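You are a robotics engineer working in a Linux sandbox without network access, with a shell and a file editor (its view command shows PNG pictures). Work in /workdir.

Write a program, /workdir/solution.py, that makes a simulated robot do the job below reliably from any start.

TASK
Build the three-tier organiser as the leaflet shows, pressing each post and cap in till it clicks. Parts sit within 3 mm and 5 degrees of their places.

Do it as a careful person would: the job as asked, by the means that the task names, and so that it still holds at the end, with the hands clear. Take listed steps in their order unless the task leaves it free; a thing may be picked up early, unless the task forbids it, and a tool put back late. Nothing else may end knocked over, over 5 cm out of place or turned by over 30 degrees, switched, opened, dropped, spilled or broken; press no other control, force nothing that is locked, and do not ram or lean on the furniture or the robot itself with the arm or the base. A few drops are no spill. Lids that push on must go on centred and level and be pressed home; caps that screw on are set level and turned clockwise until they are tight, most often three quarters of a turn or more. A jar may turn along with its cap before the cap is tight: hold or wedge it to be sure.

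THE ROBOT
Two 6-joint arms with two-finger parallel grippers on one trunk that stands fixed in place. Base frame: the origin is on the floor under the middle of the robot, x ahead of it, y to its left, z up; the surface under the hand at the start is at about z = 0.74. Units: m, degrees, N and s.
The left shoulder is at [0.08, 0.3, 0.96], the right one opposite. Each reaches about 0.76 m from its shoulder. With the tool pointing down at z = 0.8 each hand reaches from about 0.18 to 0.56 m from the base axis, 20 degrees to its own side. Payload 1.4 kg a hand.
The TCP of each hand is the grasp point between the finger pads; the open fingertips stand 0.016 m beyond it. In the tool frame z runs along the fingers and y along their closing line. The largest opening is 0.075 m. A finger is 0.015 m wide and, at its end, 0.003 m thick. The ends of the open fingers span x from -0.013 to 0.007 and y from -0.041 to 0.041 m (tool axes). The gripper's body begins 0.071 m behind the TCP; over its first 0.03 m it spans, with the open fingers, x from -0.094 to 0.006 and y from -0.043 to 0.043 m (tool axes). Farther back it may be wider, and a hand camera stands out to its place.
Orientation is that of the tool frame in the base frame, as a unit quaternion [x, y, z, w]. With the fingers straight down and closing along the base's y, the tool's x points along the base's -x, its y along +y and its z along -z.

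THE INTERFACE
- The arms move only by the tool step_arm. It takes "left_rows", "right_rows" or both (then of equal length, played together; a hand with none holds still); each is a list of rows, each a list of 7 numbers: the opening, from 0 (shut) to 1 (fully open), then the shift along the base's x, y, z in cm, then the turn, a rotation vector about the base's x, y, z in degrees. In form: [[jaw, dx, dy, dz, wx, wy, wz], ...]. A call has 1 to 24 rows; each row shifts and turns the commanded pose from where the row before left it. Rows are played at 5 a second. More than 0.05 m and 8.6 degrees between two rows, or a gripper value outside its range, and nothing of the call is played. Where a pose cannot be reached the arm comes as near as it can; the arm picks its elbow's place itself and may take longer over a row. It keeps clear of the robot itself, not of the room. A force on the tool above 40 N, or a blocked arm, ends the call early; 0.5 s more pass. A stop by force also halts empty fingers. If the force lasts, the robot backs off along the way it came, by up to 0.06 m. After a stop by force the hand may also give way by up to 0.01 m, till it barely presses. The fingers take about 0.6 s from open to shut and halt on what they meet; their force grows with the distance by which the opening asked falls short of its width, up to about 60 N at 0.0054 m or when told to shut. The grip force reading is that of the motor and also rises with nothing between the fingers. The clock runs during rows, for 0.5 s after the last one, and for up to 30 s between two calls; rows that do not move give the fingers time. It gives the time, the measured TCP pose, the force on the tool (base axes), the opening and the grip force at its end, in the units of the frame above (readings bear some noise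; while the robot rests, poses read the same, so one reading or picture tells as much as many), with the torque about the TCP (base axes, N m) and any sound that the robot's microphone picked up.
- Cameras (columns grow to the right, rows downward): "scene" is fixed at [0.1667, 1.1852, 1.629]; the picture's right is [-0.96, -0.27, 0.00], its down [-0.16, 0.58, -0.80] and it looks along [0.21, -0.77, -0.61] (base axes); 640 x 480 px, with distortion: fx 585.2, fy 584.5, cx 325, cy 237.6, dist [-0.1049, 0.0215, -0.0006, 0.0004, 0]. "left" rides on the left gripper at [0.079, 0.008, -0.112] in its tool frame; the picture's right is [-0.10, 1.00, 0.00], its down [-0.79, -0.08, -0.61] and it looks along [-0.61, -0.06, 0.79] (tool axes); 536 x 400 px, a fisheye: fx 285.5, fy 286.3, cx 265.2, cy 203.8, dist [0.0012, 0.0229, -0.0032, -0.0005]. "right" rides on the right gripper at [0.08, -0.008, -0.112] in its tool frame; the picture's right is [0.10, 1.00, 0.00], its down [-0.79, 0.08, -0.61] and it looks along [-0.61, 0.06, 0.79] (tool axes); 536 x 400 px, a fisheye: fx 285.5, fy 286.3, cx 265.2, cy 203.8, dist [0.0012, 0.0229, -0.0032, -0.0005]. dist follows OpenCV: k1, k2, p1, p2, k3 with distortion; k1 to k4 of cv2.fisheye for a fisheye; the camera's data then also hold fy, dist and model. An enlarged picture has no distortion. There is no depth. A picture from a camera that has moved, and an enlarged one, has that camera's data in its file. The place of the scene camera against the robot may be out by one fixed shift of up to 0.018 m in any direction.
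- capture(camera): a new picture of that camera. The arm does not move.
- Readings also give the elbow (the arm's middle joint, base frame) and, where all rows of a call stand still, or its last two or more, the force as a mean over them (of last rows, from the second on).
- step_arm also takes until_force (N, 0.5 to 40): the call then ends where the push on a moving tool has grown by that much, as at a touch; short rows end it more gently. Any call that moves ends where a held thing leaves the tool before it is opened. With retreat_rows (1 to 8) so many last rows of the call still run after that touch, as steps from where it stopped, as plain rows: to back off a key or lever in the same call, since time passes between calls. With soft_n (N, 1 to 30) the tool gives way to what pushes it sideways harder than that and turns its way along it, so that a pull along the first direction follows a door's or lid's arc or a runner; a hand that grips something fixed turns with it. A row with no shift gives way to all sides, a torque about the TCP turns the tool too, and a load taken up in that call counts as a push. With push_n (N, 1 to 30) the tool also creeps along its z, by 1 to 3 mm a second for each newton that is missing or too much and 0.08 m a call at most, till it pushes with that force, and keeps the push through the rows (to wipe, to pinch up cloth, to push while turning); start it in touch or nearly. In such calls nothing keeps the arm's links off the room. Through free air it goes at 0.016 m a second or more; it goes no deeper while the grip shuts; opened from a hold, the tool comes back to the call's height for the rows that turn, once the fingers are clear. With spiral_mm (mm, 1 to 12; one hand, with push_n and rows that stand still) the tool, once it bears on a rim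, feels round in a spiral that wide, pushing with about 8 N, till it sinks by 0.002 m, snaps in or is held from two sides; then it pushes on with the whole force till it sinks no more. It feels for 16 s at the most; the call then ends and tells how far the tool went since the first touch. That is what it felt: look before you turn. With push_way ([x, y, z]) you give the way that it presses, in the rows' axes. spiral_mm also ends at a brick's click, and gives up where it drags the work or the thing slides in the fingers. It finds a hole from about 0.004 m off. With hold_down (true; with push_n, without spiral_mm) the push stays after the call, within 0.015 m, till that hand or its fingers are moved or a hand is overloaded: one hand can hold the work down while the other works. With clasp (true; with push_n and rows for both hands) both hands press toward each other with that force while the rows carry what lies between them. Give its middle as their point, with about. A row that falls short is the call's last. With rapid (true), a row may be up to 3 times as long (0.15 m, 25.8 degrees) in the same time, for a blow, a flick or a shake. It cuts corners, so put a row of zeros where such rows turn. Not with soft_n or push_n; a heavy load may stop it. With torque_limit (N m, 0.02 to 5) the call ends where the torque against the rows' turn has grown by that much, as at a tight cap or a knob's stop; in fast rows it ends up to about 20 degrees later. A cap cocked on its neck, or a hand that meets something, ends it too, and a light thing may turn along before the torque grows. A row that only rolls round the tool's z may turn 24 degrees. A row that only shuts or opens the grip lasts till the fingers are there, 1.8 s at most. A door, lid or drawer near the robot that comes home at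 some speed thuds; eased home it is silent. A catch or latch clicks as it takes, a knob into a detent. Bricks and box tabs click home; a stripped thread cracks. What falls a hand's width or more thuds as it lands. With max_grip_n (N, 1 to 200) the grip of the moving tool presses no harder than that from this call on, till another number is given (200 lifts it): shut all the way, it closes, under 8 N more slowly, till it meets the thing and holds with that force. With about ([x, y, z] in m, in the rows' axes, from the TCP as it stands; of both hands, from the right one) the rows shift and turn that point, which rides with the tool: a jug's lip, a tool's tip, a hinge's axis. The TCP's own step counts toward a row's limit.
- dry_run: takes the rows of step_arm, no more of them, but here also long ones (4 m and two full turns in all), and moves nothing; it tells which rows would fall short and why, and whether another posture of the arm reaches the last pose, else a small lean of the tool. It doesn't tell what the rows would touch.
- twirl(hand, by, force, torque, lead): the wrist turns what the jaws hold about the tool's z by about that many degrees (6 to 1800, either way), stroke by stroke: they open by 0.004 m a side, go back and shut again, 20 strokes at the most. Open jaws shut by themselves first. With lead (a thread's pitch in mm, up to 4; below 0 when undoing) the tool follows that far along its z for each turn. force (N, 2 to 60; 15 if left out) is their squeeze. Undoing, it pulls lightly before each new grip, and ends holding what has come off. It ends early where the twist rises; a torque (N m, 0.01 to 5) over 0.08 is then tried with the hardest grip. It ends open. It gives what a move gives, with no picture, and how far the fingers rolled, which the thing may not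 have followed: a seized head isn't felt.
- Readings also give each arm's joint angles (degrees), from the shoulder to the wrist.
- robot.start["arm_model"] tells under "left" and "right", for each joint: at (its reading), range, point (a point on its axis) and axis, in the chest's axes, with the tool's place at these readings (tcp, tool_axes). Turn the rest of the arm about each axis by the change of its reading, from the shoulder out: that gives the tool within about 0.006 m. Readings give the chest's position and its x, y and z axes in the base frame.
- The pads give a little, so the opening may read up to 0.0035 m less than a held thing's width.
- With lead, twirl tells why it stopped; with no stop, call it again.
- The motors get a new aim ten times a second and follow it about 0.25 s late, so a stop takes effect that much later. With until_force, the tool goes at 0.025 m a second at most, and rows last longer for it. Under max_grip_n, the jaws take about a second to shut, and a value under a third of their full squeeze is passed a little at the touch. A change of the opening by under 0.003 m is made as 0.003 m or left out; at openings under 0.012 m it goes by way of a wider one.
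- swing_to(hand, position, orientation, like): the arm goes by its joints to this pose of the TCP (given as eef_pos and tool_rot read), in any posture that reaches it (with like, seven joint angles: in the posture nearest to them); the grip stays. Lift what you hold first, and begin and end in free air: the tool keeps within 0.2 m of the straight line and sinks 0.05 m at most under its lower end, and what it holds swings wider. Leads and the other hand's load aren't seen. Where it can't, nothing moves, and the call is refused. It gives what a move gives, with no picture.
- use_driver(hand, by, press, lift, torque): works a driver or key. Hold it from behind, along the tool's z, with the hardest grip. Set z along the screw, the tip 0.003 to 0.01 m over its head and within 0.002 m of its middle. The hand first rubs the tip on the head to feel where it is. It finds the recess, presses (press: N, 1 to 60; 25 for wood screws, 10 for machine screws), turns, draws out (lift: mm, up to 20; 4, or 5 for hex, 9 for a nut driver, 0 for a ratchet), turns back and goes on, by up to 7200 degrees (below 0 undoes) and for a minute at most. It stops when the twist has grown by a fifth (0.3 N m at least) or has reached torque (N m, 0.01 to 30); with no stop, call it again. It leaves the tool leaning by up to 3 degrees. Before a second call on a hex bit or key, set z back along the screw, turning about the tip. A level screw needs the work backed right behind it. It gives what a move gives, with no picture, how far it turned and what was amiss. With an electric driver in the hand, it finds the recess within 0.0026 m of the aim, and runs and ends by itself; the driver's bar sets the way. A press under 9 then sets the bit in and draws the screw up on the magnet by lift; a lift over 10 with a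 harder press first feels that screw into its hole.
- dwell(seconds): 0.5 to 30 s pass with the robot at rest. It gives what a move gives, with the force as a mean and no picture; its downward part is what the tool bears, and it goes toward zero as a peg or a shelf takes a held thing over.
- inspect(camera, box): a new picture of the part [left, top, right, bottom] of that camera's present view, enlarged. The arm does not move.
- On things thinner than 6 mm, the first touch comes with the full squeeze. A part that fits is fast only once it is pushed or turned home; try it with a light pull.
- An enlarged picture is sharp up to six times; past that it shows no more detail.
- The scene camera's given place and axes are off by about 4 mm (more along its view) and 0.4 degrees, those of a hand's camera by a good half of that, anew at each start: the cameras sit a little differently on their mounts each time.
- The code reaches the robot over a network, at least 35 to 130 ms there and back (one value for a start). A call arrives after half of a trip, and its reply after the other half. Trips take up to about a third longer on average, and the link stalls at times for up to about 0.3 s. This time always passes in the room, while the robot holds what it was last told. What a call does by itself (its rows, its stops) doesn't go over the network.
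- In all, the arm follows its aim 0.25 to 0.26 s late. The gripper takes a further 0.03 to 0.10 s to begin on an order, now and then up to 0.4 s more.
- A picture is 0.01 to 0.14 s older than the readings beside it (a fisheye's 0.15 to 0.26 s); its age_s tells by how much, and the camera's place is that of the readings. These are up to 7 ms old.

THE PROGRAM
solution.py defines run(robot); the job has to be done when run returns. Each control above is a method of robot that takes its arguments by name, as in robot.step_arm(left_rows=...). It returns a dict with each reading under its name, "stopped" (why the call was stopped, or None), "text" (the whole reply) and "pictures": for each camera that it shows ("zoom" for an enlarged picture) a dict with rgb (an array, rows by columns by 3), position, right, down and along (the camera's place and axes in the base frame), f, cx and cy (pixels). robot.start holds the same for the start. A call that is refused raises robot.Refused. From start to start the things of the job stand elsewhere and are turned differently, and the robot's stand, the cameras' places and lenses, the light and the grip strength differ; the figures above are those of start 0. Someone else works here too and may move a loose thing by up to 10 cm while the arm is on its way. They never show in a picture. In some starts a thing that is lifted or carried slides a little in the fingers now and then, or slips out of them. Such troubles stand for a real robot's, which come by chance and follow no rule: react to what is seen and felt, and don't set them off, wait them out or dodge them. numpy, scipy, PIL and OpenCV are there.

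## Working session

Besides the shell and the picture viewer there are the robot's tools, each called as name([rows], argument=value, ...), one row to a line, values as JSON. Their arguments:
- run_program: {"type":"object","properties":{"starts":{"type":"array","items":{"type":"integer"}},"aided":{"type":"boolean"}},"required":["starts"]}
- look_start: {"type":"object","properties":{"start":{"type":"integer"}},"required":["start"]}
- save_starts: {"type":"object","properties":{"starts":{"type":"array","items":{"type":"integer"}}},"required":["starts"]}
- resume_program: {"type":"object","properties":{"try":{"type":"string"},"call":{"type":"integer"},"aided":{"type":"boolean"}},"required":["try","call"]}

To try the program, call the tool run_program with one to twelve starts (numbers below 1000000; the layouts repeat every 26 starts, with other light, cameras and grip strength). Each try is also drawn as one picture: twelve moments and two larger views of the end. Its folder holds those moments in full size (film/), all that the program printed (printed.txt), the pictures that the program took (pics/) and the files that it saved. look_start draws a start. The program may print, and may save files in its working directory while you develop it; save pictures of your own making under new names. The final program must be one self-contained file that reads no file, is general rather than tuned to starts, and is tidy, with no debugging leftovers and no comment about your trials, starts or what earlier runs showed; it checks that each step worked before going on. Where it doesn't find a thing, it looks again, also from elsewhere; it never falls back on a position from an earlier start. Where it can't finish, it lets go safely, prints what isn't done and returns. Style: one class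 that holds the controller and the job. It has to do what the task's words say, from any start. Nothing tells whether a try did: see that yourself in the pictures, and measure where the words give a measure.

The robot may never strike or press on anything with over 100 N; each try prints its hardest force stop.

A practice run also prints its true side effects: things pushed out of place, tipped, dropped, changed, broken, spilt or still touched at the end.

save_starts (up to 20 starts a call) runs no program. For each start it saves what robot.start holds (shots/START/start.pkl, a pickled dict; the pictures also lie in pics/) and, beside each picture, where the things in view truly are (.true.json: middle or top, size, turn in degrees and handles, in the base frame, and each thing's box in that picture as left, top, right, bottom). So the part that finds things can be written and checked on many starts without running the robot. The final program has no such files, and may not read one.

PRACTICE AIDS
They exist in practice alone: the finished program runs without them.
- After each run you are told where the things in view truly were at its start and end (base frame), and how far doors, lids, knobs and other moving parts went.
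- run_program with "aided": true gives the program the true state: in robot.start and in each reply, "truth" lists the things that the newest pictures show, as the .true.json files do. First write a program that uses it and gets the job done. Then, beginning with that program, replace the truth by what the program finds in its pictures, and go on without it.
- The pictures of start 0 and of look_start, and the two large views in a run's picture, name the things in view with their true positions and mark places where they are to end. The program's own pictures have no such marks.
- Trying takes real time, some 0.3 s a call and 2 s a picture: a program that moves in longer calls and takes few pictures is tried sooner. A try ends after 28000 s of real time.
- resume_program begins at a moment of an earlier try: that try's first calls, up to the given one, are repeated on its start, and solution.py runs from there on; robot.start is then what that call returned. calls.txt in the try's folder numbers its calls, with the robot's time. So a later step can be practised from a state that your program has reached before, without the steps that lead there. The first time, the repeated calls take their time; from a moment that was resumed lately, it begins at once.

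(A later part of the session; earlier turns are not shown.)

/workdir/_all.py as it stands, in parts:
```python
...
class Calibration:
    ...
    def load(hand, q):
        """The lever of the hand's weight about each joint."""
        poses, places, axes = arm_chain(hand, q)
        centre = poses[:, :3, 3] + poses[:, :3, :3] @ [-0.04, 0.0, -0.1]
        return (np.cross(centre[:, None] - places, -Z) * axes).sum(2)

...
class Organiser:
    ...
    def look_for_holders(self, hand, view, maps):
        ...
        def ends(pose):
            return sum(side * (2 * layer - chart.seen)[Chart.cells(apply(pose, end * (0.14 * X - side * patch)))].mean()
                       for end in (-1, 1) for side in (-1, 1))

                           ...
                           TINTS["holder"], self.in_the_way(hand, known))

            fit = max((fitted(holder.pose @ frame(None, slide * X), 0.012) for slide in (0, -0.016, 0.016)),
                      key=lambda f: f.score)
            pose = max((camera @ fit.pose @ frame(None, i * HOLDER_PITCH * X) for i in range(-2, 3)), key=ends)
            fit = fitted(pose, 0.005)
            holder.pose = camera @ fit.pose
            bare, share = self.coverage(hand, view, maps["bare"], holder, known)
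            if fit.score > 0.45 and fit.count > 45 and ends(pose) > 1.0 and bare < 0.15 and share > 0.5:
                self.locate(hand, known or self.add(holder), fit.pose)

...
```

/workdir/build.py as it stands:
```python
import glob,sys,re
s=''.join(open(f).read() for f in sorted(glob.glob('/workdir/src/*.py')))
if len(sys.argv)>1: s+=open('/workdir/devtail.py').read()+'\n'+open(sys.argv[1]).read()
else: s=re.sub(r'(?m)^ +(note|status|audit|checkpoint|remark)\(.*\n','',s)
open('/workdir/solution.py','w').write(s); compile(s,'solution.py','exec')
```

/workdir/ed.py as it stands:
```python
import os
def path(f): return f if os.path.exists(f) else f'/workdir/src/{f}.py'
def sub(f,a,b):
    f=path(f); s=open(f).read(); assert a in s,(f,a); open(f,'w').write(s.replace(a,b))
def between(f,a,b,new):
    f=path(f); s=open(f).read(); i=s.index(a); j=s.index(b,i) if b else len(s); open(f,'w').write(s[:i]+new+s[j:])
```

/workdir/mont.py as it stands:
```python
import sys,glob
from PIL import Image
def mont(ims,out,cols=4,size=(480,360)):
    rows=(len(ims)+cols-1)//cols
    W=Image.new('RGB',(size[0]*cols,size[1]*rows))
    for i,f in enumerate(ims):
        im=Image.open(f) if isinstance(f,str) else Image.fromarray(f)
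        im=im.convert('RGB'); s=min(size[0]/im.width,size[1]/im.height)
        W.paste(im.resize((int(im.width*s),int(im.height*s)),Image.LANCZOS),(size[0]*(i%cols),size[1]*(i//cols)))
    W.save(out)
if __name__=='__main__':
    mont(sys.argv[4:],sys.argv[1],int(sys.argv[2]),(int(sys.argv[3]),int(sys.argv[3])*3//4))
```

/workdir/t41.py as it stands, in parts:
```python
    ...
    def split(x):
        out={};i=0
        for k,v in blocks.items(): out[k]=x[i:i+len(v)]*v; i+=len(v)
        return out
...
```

```bash
cd /workdir && python3 - <<'E'
import re,os
P='runs/037_start4025/pics/'
fs=sorted([f for f in os.listdir(P) if f.endswith('.png')],key=lambda f:int(f.split('_')[0]))[3:]
calls=[l.split() for l in open('runs/037_start4025/calls.txt')]
pc=[c for c in calls if c[3] in('capture','inspect')]
print(len(fs),len(pc))
import json
for f,c in zip(fs,pc):
    t=float(c[1])
    if 335<t<400 or 770<t<945:
        j=json.load(open(P+f[:-4]+'.json'))
        print(f,c[0],t,j['position'],end=' | ')
E
```

```text
416 416
253_zoom.png 217 341.8 [0.39, -0.1193, 0.8964] | 255_zoom.png 219 346.5 [0.5256, -0.3447, 0.8898] | 273_zoom.png 236 365.8 [0.528, -0.3447, 0.9008] | 277_right.png 240 375.3 [0.4423, -0.3924, 1.1333] | 278_zoom.png 241 376.1 [0.4423, -0.3924, 1.1334] | 282_right.png 244 382.8 [0.4589, -0.0179, 0.843] | 284_right.png 246 384.1 [0.4633, -0.017, 0.8456] | 294_zoom.png 256 394.8 [0.4592, -0.0217, 0.8532] | 555_zoom.png 505 777.9 [0.3619, -0.096, 1.0922] | 556_right.png 506 778.0 [0.3619, -0.096, 1.0922] | 558_zoom.png 508 779.3 [0.3651, -0.0968, 1.0786] | 559_right.png 509 779.4 [0.3651, -0.0968, 1.0786] | 576_zoom.png 525 804.8 [0.3495, -0.2967, 0.8306] | 579_right.png 528 811.8 [0.4532, -0.3804, 1.1081] | 580_zoom.png 529 812.5 [0.4533, -0.3803, 1.1081] | 581_zoom.png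 530 813.7 [0.4533, -0.3803, 1.1081] | 582_zoom.png 531 815.0 [0.4534, -0.3802, 1.1082] | 585_right.png 534 821.4 [0.3248, -0.3802, 1.0688] | 586_zoom.png 535 822.2 [0.3247, -0.3802, 1.0688] | 587_zoom.png 536 822.6 [0.3247, -0.3802, 1.0688] | 588_zoom.png 537 823.8 [0.3247, -0.3802, 1.0688] | 589_zoom.png 538 825.0 [0.3246, -0.3802, 1.0688] | 593_left.png 542 835.7 [0.4312, 0.2858, 1.1033] | 598_right.png 546 845.6 [0.3642, -0.3466, 1.1253] | 599_zoom.png 547 846.4 [0.3642, -0.3466, 1.1253] | 600_zoom.png 548 846.8 [0.3642, -0.3466, 1.1253] | 601_zoom.png 549 847.2 [0.3642, -0.3466, 1.1253] | 602_zoom.png 550 848.3 [0.3643, -0.3465, 1.1253] | 603_zoom.png 551 849.6 [0.3643, -0.3465, 1.1254] | 607_left.png 555 858.8 [0.3378, 0.5843, 1.1681] | 611_zoom.png 559 882.7 [0.3953, -0.4972, 0.9167] | 613_zoom.png 561 884.2 [0.3973, -0.4971, 0.9065] | 621_zoom.png 568 891.7 [0.395, -0.4967, 0.9147] | 623_zoom.png 570 896.6 [0.3957, -0.2318, 0.9114] | 640_zoom.png 587 915.9 [0.393, -0.2322, 0.9161] | 643_right.png 590 922.5 [0.4586, -0.4982, 1.1112] | 644_zoom.png 591 923.3 [0.4586, -0.4982, 1.1113] | 645_zoom.png 592 923.6 [0.4586, -0.4982, 1.1113] | 646_zoom.png 593 924.0 [0.4586, -0.4982, 1.1114] | 647_zoom.png 594 925.2 [0.4586, -0.4983, 1.1115] | 648_zoom.png 595 926.3 [0.4585, -0.4983, 1.1117] | 649_zoom.png 596 927.5 [0.4586, -0.4985, 1.1117] | 650_zoom.png 597 928.7 [0.4586, -0.4985, 1.1119] | 654_right.png 601 938.0 [0.4774, -0.3883, 1.1167] | 655_zoom.png 602 938.8 [0.4775, -0.3883, 1.1166] | 657_zoom.png 603 939.1 [0.4775, -0.3883, 1.1166] | 658_zoom.png 604 939.4 [0.4775, -0.3883, 1.1166] | 659_zoom.png 605 939.6 [0.4775, -0.3883, 1.1165] | 660_zoom.png 606 940.0 [0.4775, -0.3883, 1.1165] | 661_zoom.png 607 941.2 [0.4775, -0.3884, 1.1165] | 662_zoom.png 608 942.1 [0.4774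, -0.3884, 1.1164] | 663_zoom.png 609 943.0 [0.4774, -0.3885, 1.1164] | 664_zoom.png 610 944.2 [0.4774, -0.3885, 1.1163] | 
```

```bash
cd /workdir && P=runs/037_start4025/pics; python3 mont.py x/v1.png 4 400 $P/{255,273}_zoom.png $P/277_right.png $P/278_zoom.png $P/576_zoom.png $P/{579,585,598}_right.png $P/{611,613,621}_zoom.png $P/643_right.png; tail -5 x/t69.txt
```

```text
34:2003 2 2 17s
34:1016 2 2 19s
33:1039 2 2 23s
33:1037 2 2 18s
33:1036 2 2 19s
```

View /workdir/x/v1.png

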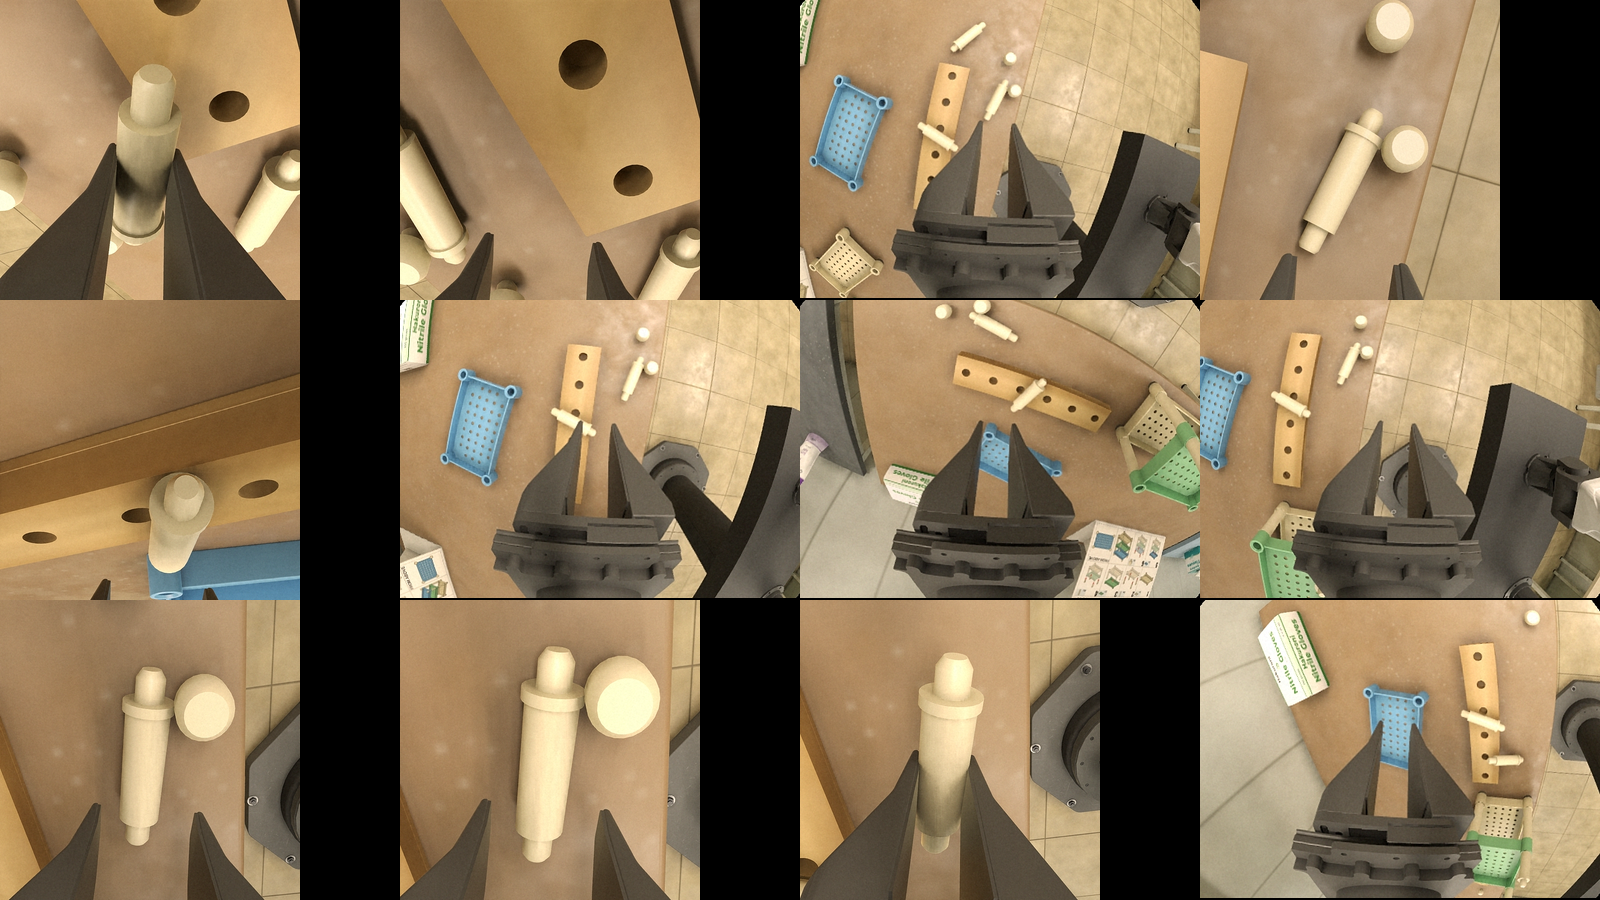

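```bash
cd /workdir && while pgrep -f t69.py >/dev/null; do sleep 5; done; grep -v " 2 2 " x/t69.txt
cat > t70.py <<'E'
import pickle,numpy as np
D=pickle.load(open('x/holders.pkl','rb')); rows=[]
for r,d in D.items():
    for c in d['rec']:
        e=[(np.linalg.norm(c['xy']-xy),abs((c['yaw']-yaw+90)%180-90),k) for k,(xy,yaw) in enumerate(d['ref'])]; e,a,k=min(e)
        rows.append(dict(c,r=r,k=k,err=e,ang=a,good=e<0.02 and a<4))
G=[c for c in rows if c['good']]; B=[c for c in rows if not c['good']]
print(len(D),len(G),len(B))
for f in('score','count','ends','bare','cov'): print(f,'good',np.percentile([c[f] for c in G],[1,5,25,50,75,95,99]).round(2),'bad',np.percentile([c[f] for c in B],[1,5,25,50,75,95,99]).round(2))
def test(name,rule):
    per={}
    for r,d in D.items():
        for k in range(len(d['ref'])): per[r,k]=0
    for c in G: per[c['r'],c['k']]+=bool(rule(c))
    bad=[c for c in B if rule(c)]
    print(name,'hist',np.bincount(list(per.values())),'bad accepted',len(bad),[(k,v) for k,v in per.items() if v<2][:12])
    return bad
base=lambda c:c['score']>0.45 and c['count']>45 and c['share']>0.5
bad=test('old',lambda c:base(c) and c['ends']>1 and c['bare']<0.15)
for t in(0.2,0.3,0.45,1):
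  for e in (1,1.3,1.5): bad=test(f'{t} {e}',lambda c:base(c) and c['ends']>e and c['bare']<t)
for c in test('all',lambda c:base(c) and c['ends']>1): print({k:(np.round(v,2).tolist() if not isinstance(v,str) else v) for k,v in c.items() if k not in('yaw','good','k','match','n')})
E
python3 t70.py
```

```text
84
38:4025 1 2 19s
27:0 IndexError('list index out of range')
83 1254 580
score good [0.36 0.49 0.62 0.78 0.82 0.84 0.85] bad [0.19 0.23 0.4  0.54 0.61 0.69 0.73]
count good [ 58.36  74.16  97.99 139.81 190.73 198.72 201.57] bad [ 34.87  46.71  73.97 111.26 134.53 161.92 168.59]
ends good [0.41 0.8  1.59 2.3  2.95 3.43 3.6 ] bad [-0.01  0.04  0.19  0.41  0.71  1.15  2.58]
bare good [0.03 0.04 0.07 0.11 0.15 0.25 0.35] bad [0.02 0.13 0.23 0.32 0.42 0.66 0.81]
cov good [0.19 0.24 0.38 0.49 0.57 0.66 0.7 ] bad [0.03 0.1  0.24 0.36 0.46 0.57 0.61]
old hist [ 1  3 12 25 23 33 29 11 14  8  5  1  0  1] bad accepted 5 [(('38:4025', 0), 0), (('36:3052', 0), 1), (('29:34', 0), 1), (('28:37', 1), 1)]
0.2 1 hist [ 0  0  2 11 19 37 36 17 22 10  9  2  0  1] bad accepted 5 []
0.2 1.3 hist [ 0  0  5 13 26 36 33 22 14  8  7  1  0  1] bad accepted 4 []
0.2 1.5 hist [ 0  0  7 19 32 34 33 14 13  7  5  1  0  1] bad accepted 3 []
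0.3 1 hist [ 0  0  1  1 10 31 52 21 23 12 11  3  0  1] bad accepted 16 []
0.3 1.3 hist [ 0  0  1  4 20 38 44 24 15 10  7  2  0  1] bad accepted 8 []
0.3 1.5 hist [ 0  0  1 10 29 43 38 15 15  7  5  2  0  1] bad accepted 7 []
0.45 1 hist [ 0  0  0  0  8 29 55 23 24 12 11  3  0  1] bad accepted 28 []
0.45 1.3 hist [ 0  0  0  3 21 34 48 24 16 10  7  2  0  1] bad accepted 8 []
0.45 1.5 hist [ 0  0  1  9 30 37 44 15 15  7  5  2  0  1] bad accepted 7 []
1 1 hist [ 0  0  0  0  7 30 55 23 24 12 11  3  0  1] bad accepted 28 []
1 1.3 hist [ 0  0  0  2 22 34 48 24 16 10  7  2  0  1] bad accepted 8 []
1 1.5 hist [ 0  0  1  8 31 37 44 15 15  7  5  2  0  1] bad accepted 7 []
all hist [ 0  0  0  0  7 30 55 23 24 12 11  3  0  1] bad accepted 28 []
{'hand': 'left', 'score': 0.58, 'count': 129.99, 'ends': 1.090000033378601, 'bare': 0.36, 'share': 1.0, 'cov': 0.36, 'xy': [0.42, -0.12], 'r': '36:3056', 'err': 0.1, 'ang': 0.58}
{'hand': 'left', 'score': 0.72, 'count': 169.74, 'ends': 1.159999966621399, 'bare': 0.21, 'share': 1.0, 'cov': 0.49, 'xy': [0.4, -0.27], 'r': '36:3048', 'err': 0.05, 'ang': 0.09}
{'hand': 'left', 'score': 0.72, 'count': 168.43, 'ends': 1.1799999475479126, 'bare': 0.24, 'share': 1.0, 'cov': 0.42, 'xy': [0.4, -0.27], 'r': '36:3048', 'err': 0.05, 'ang': 0.07}
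{'hand': 'left', 'score': 0.49, 'count': 86.74, 'ends': 1.2599999904632568, 'bare': 0.33, 'share': 0.97, 'cov': 0.35, 'xy': [0.46, 0.31], 'r': '36:3037', 'err': 0.1, 'ang': 0.02}
{'hand': 'left', 'score': 0.48, 'count': 110.31, 'ends': 1.1100000143051147, 'bare': 0.34, 'share': 0.98, 'cov': 0.21, 'xy': [0.43, -0.13], 'r': '34:2030', 'err': 0.14, 'ang': 0.73}
{'hand': 'right', 'score': 0.47, 'count': 96.55, 'ends': 1.1399999856948853, 'bare': 0.15, 'share': 1.0, 'cov': 0.3, 'xy': [0.41, -0.18], 'r': '33:1028', 'err': 0.05, 'ang': 0.98}
{'hand': 'left', 'score': 0.48, 'count': 84.08, 'ends': 1.0099999904632568, 'bare': 0.24, 'share': 1.0, 'cov': 0.26, 'xy': [0.37, 0.27], 'r': '33:1021', 'err': 0.1, 'ang': 0.25}
{'hand': 'right', 'score': 0.46, 'count': 105.15, 'ends': 1.090000033378601, 'bare': 0.37, 'share': 1.0, 'cov': 0.24, 'xy': [0.33, -0.22], 'r': '33:1015', 'err': 0.15, 'ang': 0.31}
{'hand': 'left', 'score': 0.65, 'count': 135.97, 'ends': 1.0700000524520874, 'bare': 0.38, 'share': 1.0, 'cov': 0.29, 'xy': [0.33, -0.28], 'r': '33:1015', 'err': 0.1, 'ang': 0.17}
{'hand': 'left', 'score': 0.47, 'count': 83.52, 'ends': 1.1399999856948853, 'bare': 0.34, 'share': 0.97, 'cov': 0.37, 'xy': [0.46, 0.31], 'r': '32:73', 'err': 0.09, 'ang': 0.23}
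{'hand': 'left', 'score': 0.62, 'count': 64.14, 'ends': 1.059999942779541, 'bare': 0.22, 'share': 0.67, 'cov': 0.46, 'xy': [0.47, 0.21], 'r': '32:72', 'err': 0.05, 'ang': 0.03}
{'hand': 'right', 'score': 0.59, 'count': 139.75, 'ends': 1.409999966621399, 'bare': 0.14, 'share': 1.0, 'cov': 0.27, 'xy': [0.38, 0.19], 'r': '32:67', 'err': 0.02, 'ang': 1.5}
{'hand': 'right', 'score': 0.62, 'count': 95.64, 'ends': 1.7699999809265137, 'bare': 0.28, 'share': 1.0, 'cov': 0.23, 'xy': [0.31, 0.21], 'r': '32:112', 'err': 0.02, 'ang': 1.11}
{'hand': 'right', 'score': 0.62, 'count': 95.67, 'ends': 1.6699999570846558, 'bare': 0.29, 'share': 1.0, 'cov': 0.24, 'xy': [0.31, 0.21], 'r': '32:112', 'err': 0.02, 'ang': 1.1}
{'hand': 'left', 'score': 0.46, 'count': 106.21, 'ends': 1.2400000095367432, 'bare': 0.35, 'share': 1.0, 'cov': 0.28, 'xy': [0.43, -0.13], 'r': '30:54', 'err': 0.14, 'ang': 1.64}
{'hand': 'right', 'score': 0.46, 'count': 106.31, 'ends': 1.090000033378601, 'bare': 0.35, 'share': 1.0, 'cov': 0.2, 'xy': [0.33, -0.22], 'r': '30:53', 'err': 0.15, 'ang': 0.09}
{'hand': 'left', 'score': 0.62, 'count': 131.16, 'ends': 1.0399999618530273, 'bare': 0.37, 'share': 1.0, 'cov': 0.29, 'xy': [0.33, -0.27], 'r': '30:53', 'err': 0.1, 'ang': 0.14}
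{'hand': 'right', 'score': 0.62, 'count': 88.56, 'ends': 2.049999952316284, 'bare': 0.25, 'share': 1.0, 'cov': 0.24, 'xy': [0.31, 0.21], 'r': '29:34', 'err': 0.03, 'ang': 1.74}
{'hand': 'right', 'score': 0.62, 'count': 89.68, 'ends': 2.0299999713897705, 'bare': 0.22, 'share': 1.0, 'cov': 0.29, 'xy': [0.31, 0.21], 'r': '29:34', 'err': 0.03, 'ang': 1.7}
{'hand': 'right', 'score': 0.62, 'count': 103.98, 'ends': 3.180000066757202, 'bare': 0.11, 'share': 0.9, 'cov': 0.36, 'xy': [0.31, 0.22], 'r': '29:34', 'err': 0.02, 'ang': 1.18}
{'hand': 'left', 'score': 0.59, 'count': 131.03, 'ends': 1.2699999809265137, 'bare': 0.26, 'share': 1.0, 'cov': 0.3, 'xy': [0.34, -0.27], 'r': '29:34', 'err': 0.09, 'ang': 0.1}
{'hand': 'left', 'score': 0.59, 'count': 131.18, 'ends': 1.2899999618530273, 'bare': 0.32, 'share': 1.0, 'cov': 0.31, 'xy': [0.34, -0.27], 'r': '29:34', 'err': 0.09, 'ang': 0.0}
{'hand': 'right', 'score': 0.57, 'count': 133.96, 'ends': 1.0199999809265137, 'bare': 0.35, 'share': 1.0, 'cov': 0.48, 'xy': [0.33, -0.27], 'r': '28:37', 'err': 0.1, 'ang': 1.22}
{'hand': 'left', 'score': 0.47, 'count': 82.62, 'ends': 1.0800000429153442, 'bare': 0.28, 'share': 1.0, 'cov': 0.31, 'xy': [0.37, 0.27], 'r': '28:33', 'err': 0.1, 'ang': 0.21}
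{'hand': 'right', 'score': 0.55, 'count': 126.04, 'ends': 1.0499999523162842, 'bare': 0.29, 'share': 1.0, 'cov': 0.61, 'xy': [0.42, -0.22], 'r': '28:29', 'err': 0.1, 'ang': 0.08}
{'hand': 'right', 'score': 0.64, 'count': 117.37, 'ends': 3.369999885559082, 'bare': 0.11, 'share': 1.0, 'cov': 0.35, 'xy': [0.43, 0.17], 'r': '26:48', 'err': 0.02, 'ang': 0.74}
{'hand': 'right', 'score': 0.69, 'count': 92.09, 'ends': 2.630000114440918, 'bare': 0.05, 'share': 0.8, 'cov': 0.35, 'xy': [0.43, 0.17], 'r': '26:48', 'err': 0.02, 'ang': 1.42}
{'hand': 'right', 'score': 0.46, 'count': 59.09, 'ends': 1.0099999904632568, 'bare': 0.4, 'share': 0.89, 'cov': 0.17, 'xy': [0.34, 0.08], 'r': '26:39', 'err': 0.1, 'ang': 0.02}
```

```bash
cd /workdir && cmp solution.py old/final_034.py; cat >> t70.py <<'E'
print('-----')
for a,b in((1.0,2),(1.0,3),(0.9,3),(0.8,3),(0.8,4),(1.1,2),(1.2,1)):
    bad=test(f'ends>{a}+{b}*bare',lambda c:base(c) and c['ends']>a+b*c['bare']); print('   gross',[(c['r'],round(c['err'],2)) for c in bad if c['err']>0.035])
bad=test('old',lambda c:base(c) and c['ends']>1 and c['bare']<0.15);print('   gross',[(c['r'],round(c['err'],2)) for c in bad if c['err']>0.035])
E
python3 t70.py | sed -n '/-----/,$p'; sed -n '/^def holder_shape/,/^def chest/p' src/b_shapes.py; grep -n "HOLDER" src/b_shapes.py
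```

```text
-----
ends>1.0+2*bare hist [ 0  0  1  5 17 37 44 21 18 13  7  2  0  1] bad accepted 8 []
   gross []
ends>1.0+3*bare hist [ 0  0  1  6 27 36 42 19 19  7  7  1  0  1] bad accepted 5 []
   gross []
ends>0.9+3*bare hist [ 0  0  1  5 19 38 42 19 23  9  7  2  0  1] bad accepted 7 []
   gross []
ends>0.8+3*bare hist [ 0  0  1  5 14 38 42 22 21 11  9  2  0  1] bad accepted 8 []
   gross []
ends>0.8+4*bare hist [ 0  0  2  5 21 39 40 19 22  8  8  1  0  1] bad accepted 6 []
   gross []
ends>1.1+2*bare hist [ 0  0  1  6 22 37 42 24 17  7  7  2  0  1] bad accepted 7 []
   gross []
ends>1.2+1*bare hist [ 0  0  1  4 21 34 45 25 19  7  7  2  0  1] bad accepted 8 []
   gross []
old hist [ 1  3 12 25 23 33 29 11 14  8  5  1  0  1] bad accepted 5 [(('38:4025', 0), 0), (('36:3052', 0), 1), (('29:34', 0), 1), (('28:37', 1), 1)]
   gross [('33:1028', np.float64(0.05))]
def holder_shape():
    """A post holder, with its origin in the middle of its underside."""
    shape = Shape()
    half = HOLDER_SIZE / 2
    shape.add_box([-half[0], -half[1], 0], [half[0], half[1], HOLDER_SIZE[2]])
    for out, along in ((X, Y), (-X, Y), (Y, X), (-Y, X)):
        for z, normal, weight in ((HOLDER_SIZE[2], Z, 0.6), (0, -Z, 0.2)):
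            middle = out * half + z * Z
            shape.add_line(middle - along * half, middle + along * half, out, normal, weight)
    for hole in HOLDER_HOLES:
        shape.add_ring(hole, HOLDER_HOLE, (0, 1), (-1, 0), 24, 1.5)
    return shape


def chest_shape():
13:HOLDER_SIZE, HOLDER_HOLE, HOLDER_PITCH = np.array([0.28, 0.056, 0.021]), 0.0069, 0.048
14:HOLDER_HOLES = np.array([[HOLDER_PITCH * (i - 2.5), 0.0, HOLDER_SIZE[2]] for i in range(6)])
184:    half = HOLDER_SIZE / 2
185:    shape.add_box([-half[0], -half[1], 0], [half[0], half[1], HOLDER_SIZE[2]])
187:        for z, normal, weight in ((HOLDER_SIZE[2], Z, 0.6), (0, -Z, 0.2)):
190:    for hole in HOLDER_HOLES:
191:        shape.add_ring(hole, HOLDER_HOLE, (0, 1), (-1, 0), 24, 1.5)
```

```bash
cd /workdir && python3 - <<'E'
from ed import *
sub('g_see','ends(pose) > 1.0 and bare < 0.15 and share > 0.5','ends(pose) > 1.0 + 2 * bare and share > 0.5')
E
for f in runs/02[5-9]*/notes.txt runs/03*/notes.txt; do if grep -qiE "left the|slid|thud" $f; then echo "== $f"; grep -nE -B3 -iE "^TROUBLE.*(left the|slid|slip)" $f | cut -c1-170; fi; done | head -150
```

```text
== runs/026_start50/notes.txt
53-settled [ 0.14  0.05 -0.46]
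54-width 0.0024 53.3
55-REMARK 117 stopped in row 5 (right hand): the held thing left the tool; the commanded pose is now the measured one
56:TROUBLE the right arm stopped: stopped in row 5 (right hand): the held thing left the tool; the commanded pose is now the measured one
== runs/026_start51/notes.txt
232-width 0.0023 50.2
233-load blue 0.68 411 [ 0.89 -0.3   1.27] [ 0.02 -0.    0.07]
234-REMARK 492 stopped in row 6 (right hand): the held thing left the tool; the commanded pose is now the measured one
235:TROUBLE the right arm stopped: stopped in row 6 (right hand): the held thing left the tool; the commanded pose is now the measured one
== runs/028_start47/notes.txt
144-settled [-2.32  0.24 -2.21]
145-width 0.0024 51.5
146-REMARK 334 stopped in row 7 (left hand): the held thing left the tool; the commanded pose is now the measured one
147:TROUBLE the left arm was held up (stopped in row 7 (left hand): the held thing left the tool; the commanded pose is now the measured one)
== runs/029_start67/notes.txt
== runs/031_start72/notes.txt
215-search ['cream', 'long'] right [-43.21  39.28  61.01  76.04  84.06  74.73]
216-search ['cream', 'long'] right [ 53.28  41.02  51.94  71.23 100.8  -97.28]
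217-REMARK 555 heard: thud stopped in row 23 (right hand): the held thing left the tool; the commanded pose is now the measured one
218:TROUBLE the right arm was held up (stopped in row 23 (right hand): the held thing left the tool; the commanded pose is now the measured one)
== runs/031_start73/notes.txt
== runs/032_start107/notes.txt
51-width 0.0179 51.2
52-load short 0.68 71 [0.11 0.1  0.33] [-0.08 -0.13 -0.03]
53-REMARK 114 stopped in row 18 (left hand): the held thing left the tool; the commanded pose is now the measured one
54:TROUBLE the left arm was held up (stopped in row 18 (left hand): the held thing left the tool; the commanded pose is now the measured one)
== runs/032_start73/notes.txt
192-settled [ 0.24 -0.04 -0.35]
193-width 0.0023 50.5
194-REMARK 454 stopped in row 7 (left hand): the held thing left the tool; the commanded pose is now the measured one
195:TROUBLE the left arm was held up (stopped in row 7 (left hand): the held thing left the tool; the commanded pose is now the measured one)
== runs/033_start1015/notes.txt
61-width 0.0024 50.2
62-load cream 0.76 456 [-0.44 -0.15 -0.39] [-0.09 -0.28  0.08]
63-REMARK 144 stopped in row 8 (right hand): the held thing left the tool; the commanded pose is now the measured one
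64:TROUBLE the right arm was held up (stopped in row 8 (right hand): the held thing left the tool; the commanded pose is now the measured one)
== runs/034_start2012/notes.txt
51-settled [-1.53 -0.54 -0.62]
52-width 0.0184 55.6
53-REMARK 113 stopped in row 7 (right hand): the held thing left the tool; the commanded pose is now the measured one
54:TROUBLE the right arm was held up (stopped in row 7 (right hand): the held thing left the tool; the commanded pose is now the measured one)
--
79-settled [-0.22 -0.18  0.09]
80-width 0.0025 56.3
81-REMARK 184 stopped in row 7 (right hand): the held thing left the tool; the commanded pose is now the measured one
82:TROUBLE the right arm was held up (stopped in row 7 (right hand): the held thing left the tool; the commanded pose is now the measured one)
== runs/036_start3039/notes.txt
43-settled [-0.38  0.18 -0.85]
44-width 0.0024 54.4
45-REMARK 98 stopped in row 7 (left hand): the held thing left the tool; the commanded pose is now the measured one
46:TROUBLE the left arm was held up (stopped in row 7 (left hand): the held thing left the tool; the commanded pose is now the measured one)
== runs/036_start3052/notes.txt
188-width 0.0175 56.4
189-load short 0.7 69 [-0.96  0.01 -0.13] [-0.15 -0.3  -0.16]
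190-REMARK 426 heard: thud stopped in row 1 (right hand): the held thing left the tool; the commanded pose is now the measured one
191:TROUBLE the right arm was held up (stopped in row 1 (right hand): the held thing left the tool; the commanded pose is now the measured one)
```

```bash
cd /workdir && python3 build.py && diff solution.py old/final_034.py; cp solution.py old/final_039.py; rm -rf old/src_039; cp -r src old/src_039; awk 'length>120' solution.py | wc -l
```

```text
1522c1522
<             if fit.score > 0.45 and fit.count > 45 and ends(pose) > 1.0 + 2 * bare and share > 0.5:
---
>             if fit.score > 0.45 and fit.count > 45 and ends(pose) > 1.0 and bare < 0.15 and share > 0.5:
0
```

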